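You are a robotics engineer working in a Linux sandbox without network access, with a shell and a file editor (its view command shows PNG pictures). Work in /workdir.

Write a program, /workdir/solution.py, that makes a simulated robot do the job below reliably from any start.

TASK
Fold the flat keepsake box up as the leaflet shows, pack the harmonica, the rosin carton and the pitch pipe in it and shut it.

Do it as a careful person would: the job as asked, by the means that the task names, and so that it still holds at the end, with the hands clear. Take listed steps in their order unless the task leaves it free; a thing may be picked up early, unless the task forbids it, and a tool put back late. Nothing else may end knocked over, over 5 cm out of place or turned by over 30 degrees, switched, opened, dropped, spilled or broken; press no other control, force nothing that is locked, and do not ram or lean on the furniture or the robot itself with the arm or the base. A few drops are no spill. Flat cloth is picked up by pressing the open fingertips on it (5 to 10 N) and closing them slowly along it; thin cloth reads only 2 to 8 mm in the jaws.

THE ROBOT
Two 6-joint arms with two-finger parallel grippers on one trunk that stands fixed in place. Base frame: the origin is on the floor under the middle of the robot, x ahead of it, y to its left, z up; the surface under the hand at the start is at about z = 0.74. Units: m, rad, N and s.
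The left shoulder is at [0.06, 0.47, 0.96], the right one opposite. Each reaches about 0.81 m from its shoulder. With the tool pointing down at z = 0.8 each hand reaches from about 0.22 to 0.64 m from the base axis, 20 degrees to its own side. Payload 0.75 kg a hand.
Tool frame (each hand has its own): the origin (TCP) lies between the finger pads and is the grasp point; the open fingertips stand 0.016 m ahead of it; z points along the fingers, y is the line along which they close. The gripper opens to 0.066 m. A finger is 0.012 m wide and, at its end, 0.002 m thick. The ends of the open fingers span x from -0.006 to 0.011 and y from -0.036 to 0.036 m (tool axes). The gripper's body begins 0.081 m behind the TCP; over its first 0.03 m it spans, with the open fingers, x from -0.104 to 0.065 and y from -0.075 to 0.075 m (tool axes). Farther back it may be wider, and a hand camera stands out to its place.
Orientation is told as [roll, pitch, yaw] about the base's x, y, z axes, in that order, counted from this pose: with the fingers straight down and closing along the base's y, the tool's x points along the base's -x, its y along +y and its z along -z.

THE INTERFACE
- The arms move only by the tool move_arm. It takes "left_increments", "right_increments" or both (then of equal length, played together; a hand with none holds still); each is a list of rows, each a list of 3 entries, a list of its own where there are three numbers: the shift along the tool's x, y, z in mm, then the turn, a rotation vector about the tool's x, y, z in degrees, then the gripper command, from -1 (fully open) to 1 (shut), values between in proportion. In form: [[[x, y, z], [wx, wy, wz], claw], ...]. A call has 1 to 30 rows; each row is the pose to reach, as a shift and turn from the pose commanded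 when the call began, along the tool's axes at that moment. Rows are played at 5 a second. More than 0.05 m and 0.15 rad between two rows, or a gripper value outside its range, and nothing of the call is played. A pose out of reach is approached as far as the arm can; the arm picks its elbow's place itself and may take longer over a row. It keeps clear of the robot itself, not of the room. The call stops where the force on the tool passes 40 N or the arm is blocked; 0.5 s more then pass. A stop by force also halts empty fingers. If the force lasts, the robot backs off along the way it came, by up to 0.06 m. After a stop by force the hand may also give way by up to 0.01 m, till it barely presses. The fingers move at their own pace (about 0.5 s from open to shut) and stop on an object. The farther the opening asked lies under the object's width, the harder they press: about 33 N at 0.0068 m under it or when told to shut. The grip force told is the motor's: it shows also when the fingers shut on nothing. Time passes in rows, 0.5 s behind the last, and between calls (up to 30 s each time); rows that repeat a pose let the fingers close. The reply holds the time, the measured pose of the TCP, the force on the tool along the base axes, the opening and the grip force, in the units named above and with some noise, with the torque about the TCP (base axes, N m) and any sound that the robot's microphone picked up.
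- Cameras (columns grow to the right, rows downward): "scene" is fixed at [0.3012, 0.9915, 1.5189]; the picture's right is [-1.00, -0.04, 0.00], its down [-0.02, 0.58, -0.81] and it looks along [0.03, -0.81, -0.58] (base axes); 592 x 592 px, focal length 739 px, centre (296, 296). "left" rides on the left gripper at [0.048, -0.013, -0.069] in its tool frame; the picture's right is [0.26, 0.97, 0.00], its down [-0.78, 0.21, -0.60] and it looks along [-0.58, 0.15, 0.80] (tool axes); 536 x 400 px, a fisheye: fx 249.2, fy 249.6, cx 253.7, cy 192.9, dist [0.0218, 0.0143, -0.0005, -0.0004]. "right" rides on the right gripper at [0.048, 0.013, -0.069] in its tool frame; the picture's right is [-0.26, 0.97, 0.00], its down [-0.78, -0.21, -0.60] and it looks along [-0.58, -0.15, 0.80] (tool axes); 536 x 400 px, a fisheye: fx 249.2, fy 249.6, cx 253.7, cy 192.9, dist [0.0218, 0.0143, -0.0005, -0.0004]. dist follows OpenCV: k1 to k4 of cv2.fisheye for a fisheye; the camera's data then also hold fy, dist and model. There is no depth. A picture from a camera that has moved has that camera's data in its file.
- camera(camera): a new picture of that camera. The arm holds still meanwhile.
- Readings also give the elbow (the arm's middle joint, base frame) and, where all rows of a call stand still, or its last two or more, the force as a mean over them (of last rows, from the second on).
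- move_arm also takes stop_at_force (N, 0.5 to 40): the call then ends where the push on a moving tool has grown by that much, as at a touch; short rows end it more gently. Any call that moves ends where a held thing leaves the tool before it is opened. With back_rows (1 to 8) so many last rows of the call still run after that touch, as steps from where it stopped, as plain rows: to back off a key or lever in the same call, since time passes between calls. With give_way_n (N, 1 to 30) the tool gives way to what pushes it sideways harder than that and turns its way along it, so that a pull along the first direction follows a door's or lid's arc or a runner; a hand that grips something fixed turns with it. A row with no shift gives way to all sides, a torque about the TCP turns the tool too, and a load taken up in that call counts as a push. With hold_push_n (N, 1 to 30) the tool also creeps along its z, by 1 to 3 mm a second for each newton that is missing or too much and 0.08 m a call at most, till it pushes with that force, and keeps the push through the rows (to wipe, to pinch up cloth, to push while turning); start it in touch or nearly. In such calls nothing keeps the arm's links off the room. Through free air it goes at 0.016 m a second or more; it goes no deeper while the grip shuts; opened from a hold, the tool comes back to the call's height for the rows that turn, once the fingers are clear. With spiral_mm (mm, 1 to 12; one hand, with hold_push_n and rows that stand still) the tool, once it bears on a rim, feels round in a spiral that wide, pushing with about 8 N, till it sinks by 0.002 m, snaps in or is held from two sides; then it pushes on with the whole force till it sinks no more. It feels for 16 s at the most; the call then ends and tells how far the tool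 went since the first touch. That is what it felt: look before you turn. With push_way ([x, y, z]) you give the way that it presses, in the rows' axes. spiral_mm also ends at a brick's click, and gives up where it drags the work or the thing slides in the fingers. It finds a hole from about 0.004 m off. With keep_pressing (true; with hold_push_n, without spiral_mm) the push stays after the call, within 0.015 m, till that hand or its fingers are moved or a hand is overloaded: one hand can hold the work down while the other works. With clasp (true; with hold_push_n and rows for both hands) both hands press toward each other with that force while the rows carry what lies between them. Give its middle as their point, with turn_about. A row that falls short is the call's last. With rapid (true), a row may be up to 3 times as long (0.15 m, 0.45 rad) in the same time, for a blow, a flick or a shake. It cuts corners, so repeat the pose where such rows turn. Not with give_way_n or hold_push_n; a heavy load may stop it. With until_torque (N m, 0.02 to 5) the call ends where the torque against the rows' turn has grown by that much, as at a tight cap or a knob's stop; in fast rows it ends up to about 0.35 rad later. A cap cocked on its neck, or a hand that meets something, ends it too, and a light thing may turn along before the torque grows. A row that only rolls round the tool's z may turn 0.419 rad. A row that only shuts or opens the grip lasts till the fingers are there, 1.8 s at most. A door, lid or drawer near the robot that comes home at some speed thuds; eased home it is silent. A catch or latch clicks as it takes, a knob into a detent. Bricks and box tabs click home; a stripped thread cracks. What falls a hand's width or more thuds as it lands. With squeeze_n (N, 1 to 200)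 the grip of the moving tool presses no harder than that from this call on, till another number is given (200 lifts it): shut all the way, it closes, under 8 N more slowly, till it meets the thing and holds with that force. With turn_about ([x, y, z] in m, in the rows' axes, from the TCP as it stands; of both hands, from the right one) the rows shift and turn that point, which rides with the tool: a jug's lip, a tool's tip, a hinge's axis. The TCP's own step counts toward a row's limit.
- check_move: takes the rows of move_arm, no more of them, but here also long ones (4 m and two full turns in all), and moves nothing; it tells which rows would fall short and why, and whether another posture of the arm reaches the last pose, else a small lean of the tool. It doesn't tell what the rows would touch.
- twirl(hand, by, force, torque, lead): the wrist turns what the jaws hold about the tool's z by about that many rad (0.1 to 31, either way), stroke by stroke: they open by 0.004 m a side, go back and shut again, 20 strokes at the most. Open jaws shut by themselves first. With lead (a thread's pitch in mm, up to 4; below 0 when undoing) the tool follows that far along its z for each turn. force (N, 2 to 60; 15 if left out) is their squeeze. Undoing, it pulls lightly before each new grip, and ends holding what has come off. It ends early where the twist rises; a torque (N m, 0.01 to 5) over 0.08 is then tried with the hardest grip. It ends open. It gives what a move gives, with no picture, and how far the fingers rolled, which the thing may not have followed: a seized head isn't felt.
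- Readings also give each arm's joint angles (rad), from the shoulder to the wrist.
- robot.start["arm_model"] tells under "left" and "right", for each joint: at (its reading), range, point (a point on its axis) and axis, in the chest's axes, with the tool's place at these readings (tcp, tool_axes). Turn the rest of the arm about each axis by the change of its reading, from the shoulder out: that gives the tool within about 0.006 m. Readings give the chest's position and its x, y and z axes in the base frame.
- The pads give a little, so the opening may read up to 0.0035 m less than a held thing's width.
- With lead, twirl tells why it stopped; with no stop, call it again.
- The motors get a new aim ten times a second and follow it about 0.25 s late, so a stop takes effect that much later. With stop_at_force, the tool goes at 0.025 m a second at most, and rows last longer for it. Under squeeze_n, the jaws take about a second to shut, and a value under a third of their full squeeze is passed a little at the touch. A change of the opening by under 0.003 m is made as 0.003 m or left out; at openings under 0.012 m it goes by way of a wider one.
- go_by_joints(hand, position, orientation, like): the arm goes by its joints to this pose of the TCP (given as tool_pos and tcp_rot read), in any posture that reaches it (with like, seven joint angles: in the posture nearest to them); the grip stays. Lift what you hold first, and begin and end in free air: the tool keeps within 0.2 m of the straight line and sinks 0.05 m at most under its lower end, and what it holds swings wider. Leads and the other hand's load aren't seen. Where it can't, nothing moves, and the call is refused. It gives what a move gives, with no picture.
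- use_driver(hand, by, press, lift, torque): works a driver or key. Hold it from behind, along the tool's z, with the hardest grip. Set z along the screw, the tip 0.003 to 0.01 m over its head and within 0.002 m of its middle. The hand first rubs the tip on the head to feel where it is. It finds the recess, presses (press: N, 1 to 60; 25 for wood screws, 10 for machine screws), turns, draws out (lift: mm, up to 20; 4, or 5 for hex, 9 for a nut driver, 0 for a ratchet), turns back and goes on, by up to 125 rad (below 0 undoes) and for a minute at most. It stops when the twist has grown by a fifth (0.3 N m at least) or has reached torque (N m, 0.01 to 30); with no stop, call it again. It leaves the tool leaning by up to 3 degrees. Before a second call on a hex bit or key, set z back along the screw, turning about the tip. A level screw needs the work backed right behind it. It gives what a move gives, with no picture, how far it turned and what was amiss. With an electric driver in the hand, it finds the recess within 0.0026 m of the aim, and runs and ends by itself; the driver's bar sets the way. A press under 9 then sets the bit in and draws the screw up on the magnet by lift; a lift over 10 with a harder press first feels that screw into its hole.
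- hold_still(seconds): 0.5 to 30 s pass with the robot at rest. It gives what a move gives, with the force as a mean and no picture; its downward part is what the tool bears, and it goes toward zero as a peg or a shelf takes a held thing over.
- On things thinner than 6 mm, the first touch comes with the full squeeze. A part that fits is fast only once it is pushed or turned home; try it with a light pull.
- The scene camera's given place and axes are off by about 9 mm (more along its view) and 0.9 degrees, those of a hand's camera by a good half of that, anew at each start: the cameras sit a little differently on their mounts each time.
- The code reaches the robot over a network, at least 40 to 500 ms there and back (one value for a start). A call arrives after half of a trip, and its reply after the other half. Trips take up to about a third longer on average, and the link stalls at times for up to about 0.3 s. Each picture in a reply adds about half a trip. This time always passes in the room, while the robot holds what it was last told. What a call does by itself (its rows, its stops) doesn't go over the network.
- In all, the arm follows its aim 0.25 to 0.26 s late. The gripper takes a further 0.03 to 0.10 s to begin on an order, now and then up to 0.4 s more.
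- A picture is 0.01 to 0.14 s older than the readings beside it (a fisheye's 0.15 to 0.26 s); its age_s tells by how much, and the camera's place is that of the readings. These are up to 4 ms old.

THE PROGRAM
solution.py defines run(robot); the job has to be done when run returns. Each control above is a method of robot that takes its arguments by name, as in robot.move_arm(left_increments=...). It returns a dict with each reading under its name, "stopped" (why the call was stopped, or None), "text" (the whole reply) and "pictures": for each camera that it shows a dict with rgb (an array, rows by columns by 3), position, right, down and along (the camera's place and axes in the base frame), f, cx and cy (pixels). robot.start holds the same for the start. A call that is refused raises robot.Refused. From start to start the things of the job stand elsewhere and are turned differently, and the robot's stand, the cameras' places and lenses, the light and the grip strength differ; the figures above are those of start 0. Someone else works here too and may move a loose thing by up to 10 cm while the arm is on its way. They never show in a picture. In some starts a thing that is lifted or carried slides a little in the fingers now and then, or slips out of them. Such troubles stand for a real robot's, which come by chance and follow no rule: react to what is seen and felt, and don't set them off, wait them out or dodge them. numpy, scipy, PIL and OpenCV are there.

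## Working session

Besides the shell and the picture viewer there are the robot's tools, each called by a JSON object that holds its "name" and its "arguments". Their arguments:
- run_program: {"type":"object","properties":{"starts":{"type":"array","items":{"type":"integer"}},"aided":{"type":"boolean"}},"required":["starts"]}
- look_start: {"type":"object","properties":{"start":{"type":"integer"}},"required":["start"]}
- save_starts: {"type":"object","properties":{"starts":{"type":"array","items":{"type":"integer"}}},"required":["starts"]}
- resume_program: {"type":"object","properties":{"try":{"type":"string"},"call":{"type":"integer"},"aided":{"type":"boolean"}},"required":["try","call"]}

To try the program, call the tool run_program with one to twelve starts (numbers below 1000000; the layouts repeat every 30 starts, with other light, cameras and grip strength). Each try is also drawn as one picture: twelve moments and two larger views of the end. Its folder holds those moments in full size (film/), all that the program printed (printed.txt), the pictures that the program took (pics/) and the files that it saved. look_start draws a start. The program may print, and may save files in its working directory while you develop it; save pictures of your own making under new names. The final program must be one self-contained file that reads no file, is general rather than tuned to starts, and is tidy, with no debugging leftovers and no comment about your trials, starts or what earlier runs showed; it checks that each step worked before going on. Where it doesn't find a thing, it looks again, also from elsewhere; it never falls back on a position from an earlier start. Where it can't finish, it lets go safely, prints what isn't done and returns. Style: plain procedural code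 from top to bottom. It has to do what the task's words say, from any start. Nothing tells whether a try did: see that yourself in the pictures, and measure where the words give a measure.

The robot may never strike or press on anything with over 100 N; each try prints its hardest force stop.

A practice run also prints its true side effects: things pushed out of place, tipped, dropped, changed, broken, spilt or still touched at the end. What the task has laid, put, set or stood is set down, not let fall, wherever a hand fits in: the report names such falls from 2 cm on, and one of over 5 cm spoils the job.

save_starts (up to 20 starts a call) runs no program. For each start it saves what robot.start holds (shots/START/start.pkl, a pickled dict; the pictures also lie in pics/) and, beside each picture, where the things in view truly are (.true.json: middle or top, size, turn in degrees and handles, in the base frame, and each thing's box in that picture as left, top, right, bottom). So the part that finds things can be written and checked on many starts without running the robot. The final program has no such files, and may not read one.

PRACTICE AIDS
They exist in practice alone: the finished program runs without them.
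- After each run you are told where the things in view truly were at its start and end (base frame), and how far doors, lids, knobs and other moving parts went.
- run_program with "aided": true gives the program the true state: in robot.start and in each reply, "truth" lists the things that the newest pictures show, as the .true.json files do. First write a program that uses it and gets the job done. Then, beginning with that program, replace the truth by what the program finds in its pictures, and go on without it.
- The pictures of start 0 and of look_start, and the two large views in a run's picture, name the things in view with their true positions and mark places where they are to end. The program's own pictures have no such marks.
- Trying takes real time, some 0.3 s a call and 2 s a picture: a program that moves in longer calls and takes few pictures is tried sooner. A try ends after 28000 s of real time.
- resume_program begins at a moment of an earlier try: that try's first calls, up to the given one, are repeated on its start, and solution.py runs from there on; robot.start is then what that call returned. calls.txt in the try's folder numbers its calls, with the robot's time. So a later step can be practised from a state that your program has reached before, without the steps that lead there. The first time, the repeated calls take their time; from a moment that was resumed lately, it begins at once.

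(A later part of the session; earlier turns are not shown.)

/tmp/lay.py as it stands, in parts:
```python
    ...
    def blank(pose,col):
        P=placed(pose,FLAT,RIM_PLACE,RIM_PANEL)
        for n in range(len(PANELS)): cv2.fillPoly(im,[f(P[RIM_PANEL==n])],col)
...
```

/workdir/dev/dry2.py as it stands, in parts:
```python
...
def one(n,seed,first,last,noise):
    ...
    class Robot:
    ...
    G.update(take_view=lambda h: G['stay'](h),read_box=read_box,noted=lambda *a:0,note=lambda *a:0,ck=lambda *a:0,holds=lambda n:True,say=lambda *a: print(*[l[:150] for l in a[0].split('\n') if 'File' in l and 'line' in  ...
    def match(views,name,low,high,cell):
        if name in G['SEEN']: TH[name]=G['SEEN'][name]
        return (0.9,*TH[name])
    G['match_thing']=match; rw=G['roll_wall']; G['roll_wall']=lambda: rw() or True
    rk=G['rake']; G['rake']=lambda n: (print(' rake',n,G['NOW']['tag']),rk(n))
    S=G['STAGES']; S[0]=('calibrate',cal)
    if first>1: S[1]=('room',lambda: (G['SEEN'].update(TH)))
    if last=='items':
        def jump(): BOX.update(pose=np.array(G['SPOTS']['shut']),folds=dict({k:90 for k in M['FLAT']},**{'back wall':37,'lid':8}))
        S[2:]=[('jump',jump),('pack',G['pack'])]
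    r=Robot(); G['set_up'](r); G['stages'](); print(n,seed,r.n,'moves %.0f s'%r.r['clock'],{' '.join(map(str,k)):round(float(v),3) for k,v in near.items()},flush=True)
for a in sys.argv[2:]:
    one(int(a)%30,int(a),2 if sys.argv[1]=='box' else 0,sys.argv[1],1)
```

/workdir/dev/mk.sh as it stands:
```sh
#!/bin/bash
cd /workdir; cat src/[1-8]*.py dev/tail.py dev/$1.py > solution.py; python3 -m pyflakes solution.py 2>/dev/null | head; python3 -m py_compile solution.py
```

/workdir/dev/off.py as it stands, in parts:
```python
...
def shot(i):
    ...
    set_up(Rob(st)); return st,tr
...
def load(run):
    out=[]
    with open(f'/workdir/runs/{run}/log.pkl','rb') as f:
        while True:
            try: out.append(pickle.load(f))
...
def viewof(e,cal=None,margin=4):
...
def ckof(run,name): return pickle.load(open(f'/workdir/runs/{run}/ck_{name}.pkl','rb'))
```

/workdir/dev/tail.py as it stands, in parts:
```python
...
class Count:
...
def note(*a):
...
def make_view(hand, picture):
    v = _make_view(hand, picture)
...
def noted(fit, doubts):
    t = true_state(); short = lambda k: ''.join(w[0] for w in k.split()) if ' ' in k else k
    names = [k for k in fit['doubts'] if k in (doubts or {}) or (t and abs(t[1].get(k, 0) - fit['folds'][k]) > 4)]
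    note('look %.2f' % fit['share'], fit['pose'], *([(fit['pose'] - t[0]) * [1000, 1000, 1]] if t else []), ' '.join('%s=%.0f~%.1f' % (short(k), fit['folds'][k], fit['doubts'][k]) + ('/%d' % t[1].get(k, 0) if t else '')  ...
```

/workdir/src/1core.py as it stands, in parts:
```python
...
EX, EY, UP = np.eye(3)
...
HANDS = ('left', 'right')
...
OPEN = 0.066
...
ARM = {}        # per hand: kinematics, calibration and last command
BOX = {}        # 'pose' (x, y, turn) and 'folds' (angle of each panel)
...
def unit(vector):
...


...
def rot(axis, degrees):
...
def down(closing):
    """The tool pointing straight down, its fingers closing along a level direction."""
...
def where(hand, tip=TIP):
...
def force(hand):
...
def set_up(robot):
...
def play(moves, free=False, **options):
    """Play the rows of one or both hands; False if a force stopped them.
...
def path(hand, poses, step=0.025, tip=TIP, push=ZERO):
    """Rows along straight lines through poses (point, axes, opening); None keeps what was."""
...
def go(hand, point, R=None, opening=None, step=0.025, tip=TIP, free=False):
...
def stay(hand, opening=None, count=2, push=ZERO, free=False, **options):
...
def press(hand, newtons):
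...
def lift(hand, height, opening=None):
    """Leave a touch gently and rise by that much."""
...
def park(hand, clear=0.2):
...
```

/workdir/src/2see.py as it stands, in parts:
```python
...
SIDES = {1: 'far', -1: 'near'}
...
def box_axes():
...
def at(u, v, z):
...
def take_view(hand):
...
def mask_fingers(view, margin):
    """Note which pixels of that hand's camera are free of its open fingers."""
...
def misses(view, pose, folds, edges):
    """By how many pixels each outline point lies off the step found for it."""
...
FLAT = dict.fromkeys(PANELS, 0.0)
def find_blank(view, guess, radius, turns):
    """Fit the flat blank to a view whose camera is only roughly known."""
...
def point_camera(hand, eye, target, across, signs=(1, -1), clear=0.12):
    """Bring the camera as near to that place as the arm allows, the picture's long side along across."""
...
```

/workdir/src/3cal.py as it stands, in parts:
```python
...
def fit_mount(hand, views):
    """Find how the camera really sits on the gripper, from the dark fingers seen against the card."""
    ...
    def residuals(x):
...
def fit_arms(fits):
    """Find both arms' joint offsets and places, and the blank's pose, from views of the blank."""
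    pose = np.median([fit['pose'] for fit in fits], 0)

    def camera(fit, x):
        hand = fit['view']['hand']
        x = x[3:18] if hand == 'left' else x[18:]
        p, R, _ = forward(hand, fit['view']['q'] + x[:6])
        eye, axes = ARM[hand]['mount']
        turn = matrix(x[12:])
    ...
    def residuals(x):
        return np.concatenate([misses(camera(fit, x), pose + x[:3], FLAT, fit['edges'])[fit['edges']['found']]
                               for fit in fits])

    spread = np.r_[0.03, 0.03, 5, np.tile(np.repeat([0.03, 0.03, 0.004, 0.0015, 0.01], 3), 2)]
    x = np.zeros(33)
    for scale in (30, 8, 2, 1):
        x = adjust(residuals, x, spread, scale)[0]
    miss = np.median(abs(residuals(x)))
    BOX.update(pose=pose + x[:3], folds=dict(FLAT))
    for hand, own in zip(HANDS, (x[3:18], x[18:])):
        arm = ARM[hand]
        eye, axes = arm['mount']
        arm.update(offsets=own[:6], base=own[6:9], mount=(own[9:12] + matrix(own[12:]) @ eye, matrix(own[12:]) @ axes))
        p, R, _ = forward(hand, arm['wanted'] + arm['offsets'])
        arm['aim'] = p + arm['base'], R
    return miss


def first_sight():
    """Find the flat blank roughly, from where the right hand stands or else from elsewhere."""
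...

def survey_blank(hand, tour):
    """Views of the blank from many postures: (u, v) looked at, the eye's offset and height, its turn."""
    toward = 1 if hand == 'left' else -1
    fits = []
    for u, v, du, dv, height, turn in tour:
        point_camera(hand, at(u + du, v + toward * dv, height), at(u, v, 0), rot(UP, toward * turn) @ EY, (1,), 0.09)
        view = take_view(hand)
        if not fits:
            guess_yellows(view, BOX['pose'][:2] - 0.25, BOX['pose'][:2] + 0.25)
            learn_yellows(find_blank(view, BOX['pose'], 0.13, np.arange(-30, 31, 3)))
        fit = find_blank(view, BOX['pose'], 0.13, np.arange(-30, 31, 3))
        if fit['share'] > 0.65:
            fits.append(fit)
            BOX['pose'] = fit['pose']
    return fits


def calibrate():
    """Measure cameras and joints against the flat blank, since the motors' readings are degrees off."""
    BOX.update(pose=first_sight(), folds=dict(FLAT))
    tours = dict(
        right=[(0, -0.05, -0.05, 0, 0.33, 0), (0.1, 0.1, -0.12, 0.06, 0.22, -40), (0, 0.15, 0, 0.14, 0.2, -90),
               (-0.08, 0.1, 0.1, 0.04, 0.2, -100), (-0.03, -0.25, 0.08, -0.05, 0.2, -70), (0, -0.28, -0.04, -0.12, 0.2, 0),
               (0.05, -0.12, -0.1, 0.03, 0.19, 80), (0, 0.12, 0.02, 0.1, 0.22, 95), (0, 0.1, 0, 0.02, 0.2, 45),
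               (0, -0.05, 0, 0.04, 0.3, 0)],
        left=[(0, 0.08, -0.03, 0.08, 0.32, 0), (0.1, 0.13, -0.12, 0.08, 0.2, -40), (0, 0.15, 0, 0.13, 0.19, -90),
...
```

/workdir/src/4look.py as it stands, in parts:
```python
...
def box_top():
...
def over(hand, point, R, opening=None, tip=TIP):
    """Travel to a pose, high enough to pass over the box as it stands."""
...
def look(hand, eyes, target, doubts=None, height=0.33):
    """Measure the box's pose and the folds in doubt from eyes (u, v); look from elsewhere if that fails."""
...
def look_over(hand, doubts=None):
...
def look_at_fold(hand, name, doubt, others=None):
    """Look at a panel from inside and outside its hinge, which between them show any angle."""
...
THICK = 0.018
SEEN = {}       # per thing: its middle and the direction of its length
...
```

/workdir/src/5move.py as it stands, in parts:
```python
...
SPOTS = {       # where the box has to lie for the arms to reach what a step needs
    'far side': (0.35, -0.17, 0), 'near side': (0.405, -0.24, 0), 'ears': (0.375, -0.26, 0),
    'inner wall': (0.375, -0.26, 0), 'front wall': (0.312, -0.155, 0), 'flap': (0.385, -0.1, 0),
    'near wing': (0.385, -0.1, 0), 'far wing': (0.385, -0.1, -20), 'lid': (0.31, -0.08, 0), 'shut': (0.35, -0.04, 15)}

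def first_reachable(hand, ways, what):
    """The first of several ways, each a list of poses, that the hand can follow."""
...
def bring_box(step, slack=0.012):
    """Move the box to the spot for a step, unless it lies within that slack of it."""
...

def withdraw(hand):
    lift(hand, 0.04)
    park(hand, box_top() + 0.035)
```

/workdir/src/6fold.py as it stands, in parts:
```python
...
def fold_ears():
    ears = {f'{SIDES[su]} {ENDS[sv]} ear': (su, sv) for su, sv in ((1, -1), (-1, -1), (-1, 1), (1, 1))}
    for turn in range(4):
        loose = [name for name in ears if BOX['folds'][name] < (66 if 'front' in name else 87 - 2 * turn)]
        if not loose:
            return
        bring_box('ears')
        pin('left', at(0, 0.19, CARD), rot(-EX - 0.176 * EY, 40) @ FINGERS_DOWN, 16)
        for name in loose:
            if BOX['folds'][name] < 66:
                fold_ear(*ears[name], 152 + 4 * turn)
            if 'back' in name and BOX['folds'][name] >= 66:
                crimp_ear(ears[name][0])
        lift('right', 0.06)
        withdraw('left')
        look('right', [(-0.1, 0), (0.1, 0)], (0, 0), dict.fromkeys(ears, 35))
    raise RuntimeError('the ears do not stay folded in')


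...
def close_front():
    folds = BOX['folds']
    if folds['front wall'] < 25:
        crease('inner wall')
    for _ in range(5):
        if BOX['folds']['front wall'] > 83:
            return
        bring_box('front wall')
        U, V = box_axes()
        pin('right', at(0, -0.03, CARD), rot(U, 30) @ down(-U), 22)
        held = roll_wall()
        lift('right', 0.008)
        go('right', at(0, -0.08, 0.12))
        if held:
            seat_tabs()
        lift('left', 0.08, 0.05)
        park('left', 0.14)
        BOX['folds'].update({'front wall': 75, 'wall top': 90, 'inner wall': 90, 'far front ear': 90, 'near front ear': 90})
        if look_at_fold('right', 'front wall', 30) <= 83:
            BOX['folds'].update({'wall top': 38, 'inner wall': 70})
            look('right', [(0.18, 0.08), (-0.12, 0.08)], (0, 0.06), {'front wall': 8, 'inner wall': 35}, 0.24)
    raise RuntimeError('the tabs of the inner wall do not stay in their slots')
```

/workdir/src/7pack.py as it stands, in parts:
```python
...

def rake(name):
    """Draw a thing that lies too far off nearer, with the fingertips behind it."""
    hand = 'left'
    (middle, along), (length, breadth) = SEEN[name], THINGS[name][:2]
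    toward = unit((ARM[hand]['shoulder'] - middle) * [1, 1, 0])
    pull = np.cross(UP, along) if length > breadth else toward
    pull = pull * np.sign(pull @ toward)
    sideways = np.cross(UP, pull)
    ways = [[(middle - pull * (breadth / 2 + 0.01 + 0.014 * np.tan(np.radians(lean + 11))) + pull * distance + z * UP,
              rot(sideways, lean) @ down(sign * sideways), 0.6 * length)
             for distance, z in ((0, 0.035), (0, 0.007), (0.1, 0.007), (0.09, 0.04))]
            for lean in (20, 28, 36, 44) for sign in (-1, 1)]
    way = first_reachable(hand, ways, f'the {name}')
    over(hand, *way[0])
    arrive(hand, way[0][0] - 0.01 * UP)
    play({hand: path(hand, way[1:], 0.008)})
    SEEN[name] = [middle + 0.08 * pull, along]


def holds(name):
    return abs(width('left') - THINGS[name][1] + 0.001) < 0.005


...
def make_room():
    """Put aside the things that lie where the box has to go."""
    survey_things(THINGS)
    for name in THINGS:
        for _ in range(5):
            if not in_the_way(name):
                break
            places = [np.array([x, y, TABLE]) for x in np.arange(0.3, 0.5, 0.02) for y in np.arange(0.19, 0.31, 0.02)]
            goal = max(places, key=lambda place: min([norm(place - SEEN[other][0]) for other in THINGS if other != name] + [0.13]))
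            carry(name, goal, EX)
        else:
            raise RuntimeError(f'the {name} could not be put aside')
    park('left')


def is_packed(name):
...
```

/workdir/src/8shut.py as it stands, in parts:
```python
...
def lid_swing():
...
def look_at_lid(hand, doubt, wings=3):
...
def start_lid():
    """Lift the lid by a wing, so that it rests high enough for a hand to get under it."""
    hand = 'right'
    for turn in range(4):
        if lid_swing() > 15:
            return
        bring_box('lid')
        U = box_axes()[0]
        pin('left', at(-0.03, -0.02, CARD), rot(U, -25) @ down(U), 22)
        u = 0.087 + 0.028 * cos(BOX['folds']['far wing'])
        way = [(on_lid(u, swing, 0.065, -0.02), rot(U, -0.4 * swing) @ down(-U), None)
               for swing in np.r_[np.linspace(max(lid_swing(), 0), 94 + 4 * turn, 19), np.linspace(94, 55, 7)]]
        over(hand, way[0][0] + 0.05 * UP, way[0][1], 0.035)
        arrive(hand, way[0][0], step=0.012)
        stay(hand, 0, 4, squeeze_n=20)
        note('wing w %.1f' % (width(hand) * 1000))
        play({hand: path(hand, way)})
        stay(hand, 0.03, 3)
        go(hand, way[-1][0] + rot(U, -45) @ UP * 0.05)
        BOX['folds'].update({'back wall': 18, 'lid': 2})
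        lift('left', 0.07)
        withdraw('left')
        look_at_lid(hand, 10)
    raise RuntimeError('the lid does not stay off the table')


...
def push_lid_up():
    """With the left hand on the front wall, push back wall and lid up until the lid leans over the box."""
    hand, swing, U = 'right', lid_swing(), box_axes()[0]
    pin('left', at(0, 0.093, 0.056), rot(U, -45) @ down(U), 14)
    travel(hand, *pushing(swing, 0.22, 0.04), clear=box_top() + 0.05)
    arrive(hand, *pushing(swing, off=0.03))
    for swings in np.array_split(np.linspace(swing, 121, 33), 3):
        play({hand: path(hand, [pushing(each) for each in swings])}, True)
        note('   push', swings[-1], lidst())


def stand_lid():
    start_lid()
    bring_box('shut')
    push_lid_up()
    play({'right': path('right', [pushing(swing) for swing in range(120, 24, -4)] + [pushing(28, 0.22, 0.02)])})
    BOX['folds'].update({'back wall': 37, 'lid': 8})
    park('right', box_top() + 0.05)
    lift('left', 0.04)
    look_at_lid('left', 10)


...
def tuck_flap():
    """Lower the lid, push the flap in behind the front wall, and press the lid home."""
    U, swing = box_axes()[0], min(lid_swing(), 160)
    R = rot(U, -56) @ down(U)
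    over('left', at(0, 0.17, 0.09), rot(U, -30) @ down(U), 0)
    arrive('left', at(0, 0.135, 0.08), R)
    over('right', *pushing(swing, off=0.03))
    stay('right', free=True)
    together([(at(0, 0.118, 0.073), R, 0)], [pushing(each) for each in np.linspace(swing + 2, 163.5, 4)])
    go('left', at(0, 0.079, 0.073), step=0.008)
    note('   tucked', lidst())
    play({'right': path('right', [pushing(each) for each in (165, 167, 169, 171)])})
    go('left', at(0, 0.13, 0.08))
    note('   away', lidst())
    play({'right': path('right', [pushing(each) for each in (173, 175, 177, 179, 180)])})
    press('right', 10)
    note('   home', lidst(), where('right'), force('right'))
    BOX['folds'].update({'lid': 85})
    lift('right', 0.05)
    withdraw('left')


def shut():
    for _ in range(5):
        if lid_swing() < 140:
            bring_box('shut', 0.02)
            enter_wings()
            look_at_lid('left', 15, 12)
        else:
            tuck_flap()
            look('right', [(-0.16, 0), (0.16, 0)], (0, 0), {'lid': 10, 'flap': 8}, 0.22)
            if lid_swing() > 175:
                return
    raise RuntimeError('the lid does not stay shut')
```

```bash
cd /workdir; python3 - <<'E'
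s=open('src/5move.py').read()
s=s.replace('''def withdraw(hand):
    lift(hand, 0.04)
    park(hand, box_top() + 0.035)
''','''def withdraw(*hands):
    for hand in hands:
        lift(hand, 0.02)
        park(hand, box_top() + 0.035)
''')
open('src/5move.py','w').write(s)
s=open('src/6fold.py').read()
s=s.replace('''        bring_box('ears')
''','''        bring_box('ears')
        withdraw('right')
''').replace('''        lift('right', 0.06)
        withdraw('left')
''','''        withdraw('right', 'left')
''').replace('''        lift('left', 0.08, 0.05)
        park('left', 0.14)
''','''        lift('left', 0.045, 0.05)
        go('left', at(0, 0.2, 0.13))
        withdraw('left')
''')
open('src/6fold.py','w').write(s)
s=open('src/8shut.py').read()
s=s.replace('''        bring_box('lid')
''','''        bring_box('lid')
        withdraw('right')
''').replace('''        lift('left', 0.07)
        withdraw('left')
''','''        withdraw('right', 'left')
''').replace('''    hand, swing, U = 'right', lid_swing(), box_axes()[0]
''','''    hand, swing, U = 'right', lid_swing(), box_axes()[0]
    withdraw('right')
''').replace('''    lift('right', 0.05)
    withdraw('left')
''','''    withdraw('right', 'left')
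''')
open('src/8shut.py','w').write(s)
s=open('dev/dry2.py').read()
s=s.replace("sys.argv[1],1)","sys.argv[1],float(os.environ.get('NOISE',1)))").replace("r=Robot();","exec(os.environ.get('PRE',''),G); r=Robot();")
s=s.replace("    if last=='items':","""    if last=='shut':
        def jump(): BOX.update(pose=np.array(G['SPOTS']['shut']),folds=dict({k:90 for k in M['FLAT']},**{'back wall':18,'lid':2,'far wing':58,'near wing':58}))
        S[1:]=[('jump',jump),('stand',G['stand_lid']),('shut',G['shut'])]
    if last=='items':""")
open('dev/dry2.py','w').write(s)
E
dev/mk.sh x2; for sp in "0.356,-0.048,15" "0.37,-0.04,15" "0.38,-0.04,15" "0.38,-0.03,19" "0.38,-0.05,11" "0.36,-0.03,19" "0.39,-0.03,15"; do echo "== $sp"; NOISE=0 PRE="SPOTS['shut']=($sp)" python3 dev/dry2.py shut 20 | cut -c1-600; done
```

```text
== 0.356,-0.048,15
DONE 
20 20 79 moves 181 s {'shut>enter_wings>together right trunk': 0.167, 'shut>enter_wings>together left leaflet': 0.007, 'shut>tuck_flap left hand': 0.039, 'shut>tuck_flap right hand': 0.03}
== 0.37,-0.04,15
DONE 
20 20 79 moves 180 s {'shut>enter_wings>together left leaflet': -0.008, 'shut>enter_wings left leaflet': 0.003, 'shut>tuck_flap left hand': 0.04, 'shut>tuck_flap right hand': 0.03}
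== 0.38,-0.04,15
DONE 
20 20 79 moves 178 s {'shut>enter_wings left leaflet': -0.007, 'shut>enter_wings>together left leaflet': -0.017, 'shut>tuck_flap left hand': 0.04, 'shut>tuck_flap right hand': 0.03}
== 0.38,-0.03,19
DONE 
20 20 79 moves 181 s {'shut>enter_wings left leaflet': 0.002, 'shut>enter_wings>together left leaflet': -0.01, 'shut>tuck_flap left hand': 0.04, 'shut>tuck_flap right hand': 0.031}
== 0.38,-0.05,11
  File "/workdir/solution.py", line 1556, in shut   File "/workdir/solution.py", line 1518, in enter_wings   File "/workdir/solution.py", line 298, in go   File "/workdir/solution.py", line 248, in play   File "/workdir/solution.py", line 216, in commands
FAILED shut RuntimeError('the left hand cannot reach [ 0.501 -0.     0.908]')
20 20 40 moves 96 s {'shut>enter_wings left leaflet': 0.002}
== 0.36,-0.03,19
DONE 
20 20 80 moves 181 s {'shut>enter_wings>together left leaflet': 0.01, 'shut>tuck_flap left hand': 0.04, 'shut>tuck_flap right hand': 0.03}
== 0.39,-0.03,15
DONE 
20 20 79 moves 177 s {'shut>enter_wings left leaflet': -0.018, 'shut>enter_wings left reach': 0.603, 'shut>enter_wings>together left leaflet': -0.028, 'look_at_lid>look>point_camera left leaflet': 0.01, 'shut>tuck_flap left hand': 0.04, 'shut>tuck_flap right hand': 0.03}
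```

```bash
cd /workdir; sed -i "s/'shut': (0.35, -0.04, 15)/'shut': (0.363, -0.037, 17)/" src/5move.py; sed -i "s/bring_box('shut')/bring_box('shut', 0.007)/; s/bring_box('shut', 0.02)/bring_box('shut', 0.012)/" src/8shut.py; dev/mk.sh x2; (python3 dev/dry2.py items $(seq 0 14) > /tmp/a.txt &  python3 dev/dry2.py items $(seq 15 29) > /tmp/b.txt; wait); cat /tmp/a.txt /tmp/b.txt | grep -v "^DONE" | cut -c1-330
```

```text
0 0 59 moves 118 s {}
1 1 58 moves 114 s {}
2 2 71 moves 134 s {}
3 3 60 moves 123 s {}
4 4 59 moves 118 s {}
5 5 58 moves 118 s {}
6 6 59 moves 121 s {}
 rake harmonica pack
 rake rosin carton pack
7 7 76 moves 180 s {}
8 8 62 moves 139 s {}
9 9 57 moves 108 s {}
10 10 57 moves 112 s {}
 rake harmonica pack
  File "/workdir/solution.py", line 1416, in pack   File "/workdir/solution.py", line 1355, in carry   File "/workdir/dev/dry2.py", line 56, in <lambda>   File "/workdir/solution.py", line 1337, in rake   File "/workdir/solution.py", line 963, in first_reachable
FAILED pack RuntimeError('the left hand cannot reach the harmonica')
11 11 15 moves 33 s {}
12 12 60 moves 125 s {}
13 13 72 moves 141 s {}
14 14 61 moves 134 s {}
15 15 75 moves 157 s {}
16 16 58 moves 124 s {}
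17 17 58 moves 116 s {}
18 18 60 moves 128 s {}
19 19 59 moves 121 s {}
20 20 59 moves 116 s {}
21 21 75 moves 156 s {}
 rake harmonica pack
22 22 78 moves 154 s {}
23 23 58 moves 113 s {}
 rake harmonica room
24 24 92 moves 187 s {}
25 25 59 moves 119 s {}
26 26 59 moves 125 s {}
27 27 75 moves 153 s {}
28 28 57 moves 105 s {}
29 29 87 moves 171 s {}
```

```bash
cd /workdir; python3 - <<'E'
s=open('src/7pack.py').read()
a=s.index('def rake'); b=s.index('def holds')
s=s[:a]+'''def draw_nearer(name):
    """Slide a thing that lies too far off toward the shoulder, with the fingertips on its top."""
    hand, (middle, along) = 'left', SEEN[name]
    toward = unit((ARM[hand]['shoulder'] - middle) * [1, 1, 0])
    sideways, top = np.cross(UP, toward), middle + THICK * UP - 0.003 * toward
    way = first_reachable(hand, [[(top + toward * distance + z * UP, rot(sideways, lean) @ down(sign * sideways))
                                  for distance, z in ((0, 0.015), (0, 0), (0.13, 0))]
                                 for lean in range(24, 49, 6) for sign in (-1, 1)], f'the {name}')
    over(hand, *way[0], 0)
    stay(hand, free=True)
    go(hand, top, step=0.004)
    press(hand, 9)
    play({hand: path(hand, [way[-1] + (0,)], 0.008, push=3 * toward - 9 * UP)})
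    note('drawn', force(hand), (where(hand) - way[-1][0]) * 1000)
    lift(hand, 0.05)
    SEEN[name] = [middle + 0.11 * toward, along]


'''+s[b:]
s=s.replace("        rake(name)","        draw_nearer(name)")
open('src/7pack.py','w').write(s)
E
sed -i "s/'rake'/'draw_nearer'/g" dev/dry2.py; dev/mk.sh x2; (python3 dev/dry2.py items 7 11 22 24 > /tmp/a.txt; python3 dev/dry2.py box 31 32 33 34 >> /tmp/a.txt &  python3 dev/dry2.py box 36 37 42 54 52 59 > /tmp/b.txt; wait); cat /tmp/a.txt /tmp/b.txt | grep -v "^DONE" | sed "s/, '[^']* hand': [0-9.]*//g" | cut -c1-430
```

```text
 rake harmonica pack
 rake rosin carton pack
7 7 78 moves 181 s {}
 rake harmonica pack
11 11 68 moves 145 s {}
 rake harmonica pack
22 22 80 moves 157 s {}
 rake harmonica room
24 24 94 moves 189 s {}
1 31 891 moves 1550 s {'bring_box>shift>arrive right leaflet': 0.01, 'crease>bring_box>shift right leaflet': 0.011, 'shut>enter_wings>together right trunk': 0.167}
2 32 806 moves 1397 s {'fold_ears>fold_ear>over right hand': 0.023}
3 33 904 moves 1559 s {'crease>stroke right trunk': 0.157}
4 34 817 moves 1402 s {'fold_ears>fold_ear>over right hand': 0.024}
6 36 813 moves 1403 s {'fold_ears>fold_ear>over right hand': 0.023, 'crease>stroke>arrive right trunk': 0.169, 'crease>stroke right trunk': 0.166, 'shut>enter_wings>together right trunk': 0.162, 'shut>enter_wings>park right trunk': 0.167}
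 rake harmonica pack
 rake rosin carton pack
7 37 923 moves 1629 s {'fold_ears>fold_ear>over right hand': 0.024}
12 42 817 moves 1404 s {'fold_ears>fold_ear>over right hand': 0.023}
 rake harmonica pack
24 54 809 moves 1397 s {'crease>stroke right trunk': 0.168}
 rake harmonica pack
22 52 823 moves 1429 s {'crease>stroke right trunk': 0.164, 'crease>stroke>arrive right trunk': 0.168, 'shut>enter_wings>together right trunk': 0.162, 'shut>enter_wings>park right trunk': 0.167}
29 59 893 moves 1559 s {'crease>stroke right trunk': 0.164}
```

```bash
cd /workdir; cat > dev/x3.py <<'E'
def run(robot):
    set_up(Count(robot)); v=make_view('right',robot.start['pictures']['right']); mask_fingers(v,4); ARM['right']['yellows']=[np.log(73/60),np.log(178/118)]
    mask_fingers(make_view('left',robot.start['pictures']['left']),4); ARM['left']['yellows']=ARM['right']['yellows']
    def case(spot,prior,true,f):
        W['pose']=np.array(SPOTS[spot])+[0.01,-0.008,3]; W['folds']=dict(FLAT,**dict(prior,**true)); BOX.update(pose=np.array(SPOTS[spot],float),folds=dict(FLAT,**prior)); t=time.time(); f()
        print(spot,(BOX['pose']-W['pose'])*[1000,1000,1],{k:(round(BOX['folds'][k]),W['folds'][k]) for k in true},'%.1fs'%(time.time()-t))
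    S={'far side':86,'near side':86}; E={f'{a} {b} ear':80 for a in('far','near') for b in ('front','back')}; F={'front wall':90,'wall top':90,'inner wall':90}; L={'flap':85,'far wing':58,'near wing':58}
    for a in (0,14,44,75): case('far side',{'far side':20},{'far side':a},lambda: look_at_fold('right','far side',25))
    case('near side',{'far side':86,'near side':40},{'near side':70},lambda: look_at_fold('right','near side',25))
    case('ears',dict(S,**E),{'far front ear':-10,'near back ear':96,'far back ear':60},lambda: look('right', [(-0.1, 0), (0.1, 0)], (0, 0), dict.fromkeys(E, 35)))
    case('inner wall',dict(S,**E),{'inner wall':20},lambda: look_at_fold('right','inner wall',25))
    case('front wall',{**S,**E,**F,'front wall':75},{'front wall':90},lambda: look_at_fold('right','front wall',30))
    case('front wall',{**S,**E,**F,'front wall':75},{'front wall':52,'wall top':38,'inner wall':70},lambda: look_at_fold('right','front wall',30))
    case('flap',{**S,**E,**F,'flap':30},{'flap':50},lambda: look_at_fold('right','flap',25))
    case('far wing',{**S,**E,**F,**L,'far wing':30},{'far wing':50},lambda: look_at_fold('right','far wing',25))
    case('lid',{**S,**E,**F,**L,'back wall':18,'lid':2},{'back wall':24,'lid':0},lambda: look_at_lid('right',10))
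    case('shut',{**S,**E,**F,**L,'back wall':37,'lid':8},{'back wall':45,'lid':12},lambda: look_at_lid('left',10))
    case('shut',{**S,**E,**F,**L,'back wall':91,'lid':61,'far wing':88,'near wing':88},{'back wall':91,'lid':55},lambda: look_at_lid('left',15,12))
    case('shut',{**S,**E,**F,**L,'back wall':91,'lid':85,'far wing':88,'near wing':88},{'lid':76},lambda: look('right', [(-0.16, 0), (0.16, 0)], (0, 0), {'lid': 10, 'flap': 8}, 0.22))
    case('shut',{**S,**E,**F,**L,'back wall':91,'lid':85,'far wing':88,'near wing':88},{'lid':89},lambda: look('right', [(-0.16, 0), (0.16, 0)], (0, 0), {'lid': 10, 'flap': 8}, 0.22))
    case('shut',{**S,**E,**F,**L,'back wall':91,'lid':61,'far wing':88,'near wing':88},{'back wall':50,'lid':30,'far wing':62,'near wing':60},lambda: look_at_lid('left',15,12))
E
dev/mk.sh x3; rm -f /tmp/dry/notes.txt; python3 dev/fake.py 19; cat /tmp/dry/notes.txt | cut -c1-200
```

```text
far side [ 0.622  0.846 -0.126] {'far side': (1, 0)} 0.4s
far side [ 0.771  0.828 -0.144] {'far side': (14, 14)} 0.4s
far side [ 0.192  1.066 -0.084] {'far side': (42, 44)} 0.4s
far side [ 0.051  1.258 -0.037] {'far side': (73, 75)} 0.4s
near side [-0.849  0.829 -0.075] {'near side': (68, 70)} 0.4s
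ears [ 0.085  1.104 -0.139] {'far front ear': (79, -10), 'near back ear': (90, 96), 'far back ear': (58, 60)} 1.1s
inner wall [-0.091  1.822 -0.049] {'inner wall': (21, 20)} 0.4s
front wall [ 0.122  0.058 -0.154] {'front wall': (86, 90)} 0.5s
front wall [0.007 2.057 0.032] {'front wall': (49, 52), 'wall top': (90, 38), 'inner wall': (90, 70)} 0.4s
flap [-0.513 -1.439  0.069] {'flap': (48, 50)} 0.4s
far wing [ 1.611 -1.605 -0.322] {'far wing': (48, 50)} 0.4s
lid [-0.578  0.49  -0.05 ] {'back wall': (26, 24), 'lid': (-2, 0)} 0.4s
shut [ 0.131  1.214 -0.014] {'back wall': (47, 45), 'lid': (10, 12)} 0.5s
shut [-0.278  1.307  0.131] {'back wall': (88, 91), 'lid': (58, 55)} 0.8s
shut [-0.86  -0.321 -0.397] {'lid': (76, 76)} 0.5s
shut [-1.395 -0.538 -0.21 ] {'lid': (88, 89)} 0.5s
shut [ 0.049  1.077 -0.011] {'back wall': (52, 50), 'lid': (27, 30), 'far wing': (60, 62), 'near wing': (60, 60)} 0.8s
dry ok 78 moves 198.80000000000013
[7 12s 0s] look 0.97 [ 0.361 -0.177  2.874] fs=1~1.5
[14 22s 0s] look 0.97 [ 0.361 -0.177  2.856] fs=14~1.7
[21 32s 1s] look 0.97 [ 0.36  -0.177  2.916] fs=42~1.2
[28 42s 1s] look 0.97 [ 0.36  -0.177  2.963] fs=73~0.8
[35 53s 2s] look 0.97 [ 0.414 -0.247  2.925] ns=68~0.7
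[41 65s 3s] look 0.98 [ 0.385 -0.267  2.861] ffe=79~10.0 fbe=58~3.3 nfe=80~5.0 nbe=90~4.0
[48 80s 3s] look 0.96 [ 0.385 -0.266  2.951] iw=21~1.9
[54 92s 4s] look 0.97 [ 0.322 -0.163  2.846] fw=86~1.0
[60 98s 4s] look 0.93 [ 0.322 -0.161  3.032] fw=49~1.8
[66 105s 4s] look 0.98 [ 0.394 -0.109  3.069] flap=48~1.2
[72 113s 5s] look 0.98 [  0.397  -0.11  -17.322] fw=48~1.3
[79 124s 5s] look 0.97 [ 0.319 -0.088  2.95 ] bw=26~2.1 flap=84~1.3 fw=58~2.6 nw=57~1.1 lid=-2~2.8
[85 136s 6s] look 0.97 [ 0.373 -0.044 19.986] bw=47~2.2 lid=10~3.1 flap=83~1.4 fw=56~1.3 nw=58~2.7
[91 151s 7s] look 0.95 [ 0.373 -0.044 20.131] bw=88~1.1 lid=58~1.2 flap=80~1.4 fw=88~10.0 nw=88~10.0
[98 167s 7s] look 0.97 [ 0.372 -0.045 19.603] lid=76~0.9 flap=74~1.6
[106 184s 8s] look 0.97 [ 0.372 -0.046 19.79 ] lid=88~0.9 flap=85~8.0
[112 198s 8s] look 0.97 [ 0.373 -0.044 19.989] bw=52~1.3 lid=27~1.5 flap=85~5.0 fw=60~1.2 nw=60~4.6
```

```bash
cd /workdir; python3 - <<'E'
s=open('src/6fold.py').read()
s=s.replace('''        look('right', [(-0.1, 0), (0.1, 0)], (0, 0), dict.fromkeys(ears, 35))
''','''        for su in SIDES:
            look('right', [(-0.08 * su, 0)], (0.09 * su, 0), {name: 35 for name in ears if ears[name][0] == su})
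''')
open('src/6fold.py','w').write(s)
s=open('src/3cal.py').read()
a=s.index("    miss = np.median(abs(residuals(x)))"); b=s.index("    BOX.update(pose=pose + x[:3]")
s=s[:a]+'''    misfits = [np.median(abs(misses(camera(fit, x), pose + x[:3], FLAT, fit['edges'])[fit['edges']['found']])) for fit in fits]
    note('fit arms', np.round(misfits, 1), x[3:] * 1000)
    if sorted(misfits)[-3] > 1.8 or abs(x[[9, 10, 11, 24, 25, 26]]).max() > 0.016:
        return False
'''+s[b:]
s=s.replace('''        arm['aim'] = p + arm['base'], R
    return miss
''','''        arm['aim'] = p + arm['base'], R
    return True
''')
a=s.index("def calibrate():")
s=s[:a]+'''def find_mount(hand):
    """Hold the fingers over the blank at several openings, and fit the camera's mount to them."""
    sign, middle = (1, 0.12) if hand == 'left' else (-1, -0.1)
    for v in (middle, middle - 0.05, middle + 0.05):
        point_camera(hand, at(0, v, 0.15), at(0, v - sign * 0.02, 0), sign * box_axes()[0], (1,))
        views = []
        for opening in (OPEN, 0.05, 0.033):
            stay(hand, opening, 3)
            views.append(take_view(hand))
        if fit_mount(hand, views) > 0.7:
            break
    mask_fingers(views[0], 4)


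def calibrate():
    """Measure cameras and joints against the flat blank, since the motors' readings are degrees off."""
    BOX.update(pose=first_sight(), folds=dict(FLAT))
    for turn in range(3):       # the views disagree if the blank is moved between them
        fits = []
        for hand, other in (HANDS[::-1], HANDS):
            park(other)
            if turn == 0:
                find_mount(hand)
            own = survey_blank(hand, TOURS[hand])
            if len(own) < 6:
                own += survey_blank(hand, [(u, v, du, dv + 0.03, height + 0.08, spin + 15)
                                           for u, v, du, dv, height, spin in TOURS[hand]])
            if len(own) < 4:
                raise RuntimeError(f'the {hand} camera does not see the flat box well enough')
            fits += own
        if fit_arms(fits):
            return
    raise RuntimeError('the cameras could not be calibrated')
'''
s=s.replace('''def survey_blank(hand, tour):
    """Views of the blank from many postures: (u, v) looked at, the eye's offset and height, its turn."""
''','''TOURS = dict(       # the point (u, v) looked at, the eye's offset from it and height, and its turn
    right=[(0, -0.05, -0.05, 0, 0.33, 0), (0.1, 0.1, -0.12, 0.06, 0.22, -40), (0, 0.15, 0, 0.14, 0.2, -90),
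           (-0.08, 0.1, 0.1, 0.04, 0.2, -100), (-0.03, -0.25, 0.08, -0.05, 0.2, -70), (0, -0.28, -0.04, -0.12, 0.2, 0),
           (0.05, -0.12, -0.1, 0.03, 0.19, 80), (0, 0.12, 0.02, 0.1, 0.22, 95), (0, 0.1, 0, 0.02, 0.2, 45),
           (0, -0.05, 0, 0.04, 0.3, 0)],
    left=[(0, 0.08, -0.03, 0.08, 0.32, 0), (0.1, 0.13, -0.12, 0.08, 0.2, -40), (0, 0.15, 0, 0.13, 0.19, -90),
          (-0.08, 0.13, 0.08, 0.08, 0.2, -100), (0, 0.16, -0.04, 0.02, 0.2, -60), (0, 0.15, -0.06, 0.15, 0.2, 0),
          (0.03, 0.15, -0.03, 0.12, 0.19, 80), (-0.04, 0.15, 0.03, 0.04, 0.22, 95), (0, 0.1, 0, 0.1, 0.27, 40)])


def survey_blank(hand, tour):
    """Views of the blank from many postures of one arm."""
''')
s=s.replace('''    """Find both arms' joint offsets and places, and the blank's pose, from views of the blank."""''','''    """Find both arms' joint offsets and places, and the blank's pose; False if the views disagree."""''')
open('src/3cal.py','w').write(s)
s=open('src/7pack.py').read()
s=s.replace('''            raise RuntimeError(f'the {name} could not be put aside')
    park('left')
''','''            raise RuntimeError(f'the {name} could not be put aside')
    park('left')
    look_over('right')
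''')
open('src/7pack.py','w').write(s)
s=open('dev/tail.py').read()
s=s.replace("short = lambda k: ''.join(w[0] for w in k.split()) if ' ' in k else k","short = lambda k: k.replace(' wall', 'W').replace(' wing', 'Wg').replace(' side', 'S').replace(' front ear', 'FE').replace(' back ear', 'BE').replace('wall ', '')")
open('dev/tail.py','w').write(s)
s=open('dev/x3.py').read()
s=s.replace("lambda: look('right', [(-0.1, 0), (0.1, 0)], (0, 0), dict.fromkeys(E, 35))","lambda: [look('right', [(-0.08 * su, 0)], (0.09 * su, 0), {name: 35 for name in E if SIDES[su] in name}) for su in SIDES]")
open('dev/x3.py','w').write(s)
E
dev/mk.sh x3; python3 dev/fake.py 19 | grep ears; grep FE /tmp/dry/notes.txt | tail -2; cat > /tmp/t4.py <<'E'
exec(open('/workdir/dev/off.py').read())
note=print
for r in (1,5,9,21,24,27):
    st,tr=shot(r); L=[e for e in load(f'064_start{r}') if e['tag'] is None]; fits=[]
    for h,part in (('right',L[4:14]),('left',L[17:26])):
        for e in part:
            assert e['hand']==h
            v=viewof(e); cal=ckof(f'064_start{r}','cal')[0][h]; ARM[h]['yellows']=cal['yellows']; f=find_blank(v,BOX['pose'],0.13,np.arange(-30,31,3))
            if f['share']>0.65: fits.append(f)
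    print(r,fit_arms(fits))
E
python3 /tmp/t4.py
```

```text
ears [ 0.067  0.139 -0.105] {'far front ear': (-10, -10), 'near back ear': (90, 96), 'far back ear': (57, 60)} 0.7s
[38 60s 2s] look 0.95 [ 0.385 -0.266  2.831] farFE=-10~1.7 farBE=57~3.2
[42 69s 2s] look 0.94 [ 0.385 -0.268  2.895] nearFE=77~3.9 nearBE=90~4.0
fit arms [0.4 0.3 0.3 0.5 0.4 1.6 1.1 0.4 0.6 0.5 0.3 0.3 0.4 0.5 0.6 0.5 0.5] [ 11.11  -0.92   3.41 -64.91  62.29 -49.99  -0.49  -0.86   1.35  -0.06   0.34   0.86   3.48   1.     5.55  -9.76  -8.71  -1.08  59.4   14.62  41.23   0.63   0.78  -3.82  -1.11  -0.79  -0.88  -4.75
  -0.83   4.59]
1 True
fit arms [0.3 0.2 0.4 0.4 0.5 0.8 0.4 0.8 0.3 0.4 0.3 0.5 0.4 0.3 0.4 0.4 0.4 0.3 0.3] [  3.35   1.74  -5.4  -17.69   3.91  14.45  -0.4    0.25   0.62  -0.28   0.33  -0.81   0.17  -2.91  -1.6  -14.28 -15.73  -0.54  42.74   6.1   13.79   0.36  -0.28  -5.92  -1.38  -0.01  -0.27  -3.68
   0.17   1.54]
5 TrueTraceback (most recent call last):
  File "/tmp/t4.py", line 7, in <module>
    assert e['hand']==h
           ^^^^^^^^^^^^
AssertionError
```

```bash
cd /workdir; dev/mk.sh x2; python3 dev/dry2.py all 3 | cut -c1-100
```

```text
DONE 
3 3 915 moves 1573 s {'fold_ears>fold_ear>over right hand': 0.023, 'fold_ears>fold_ear>arrive right 
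```

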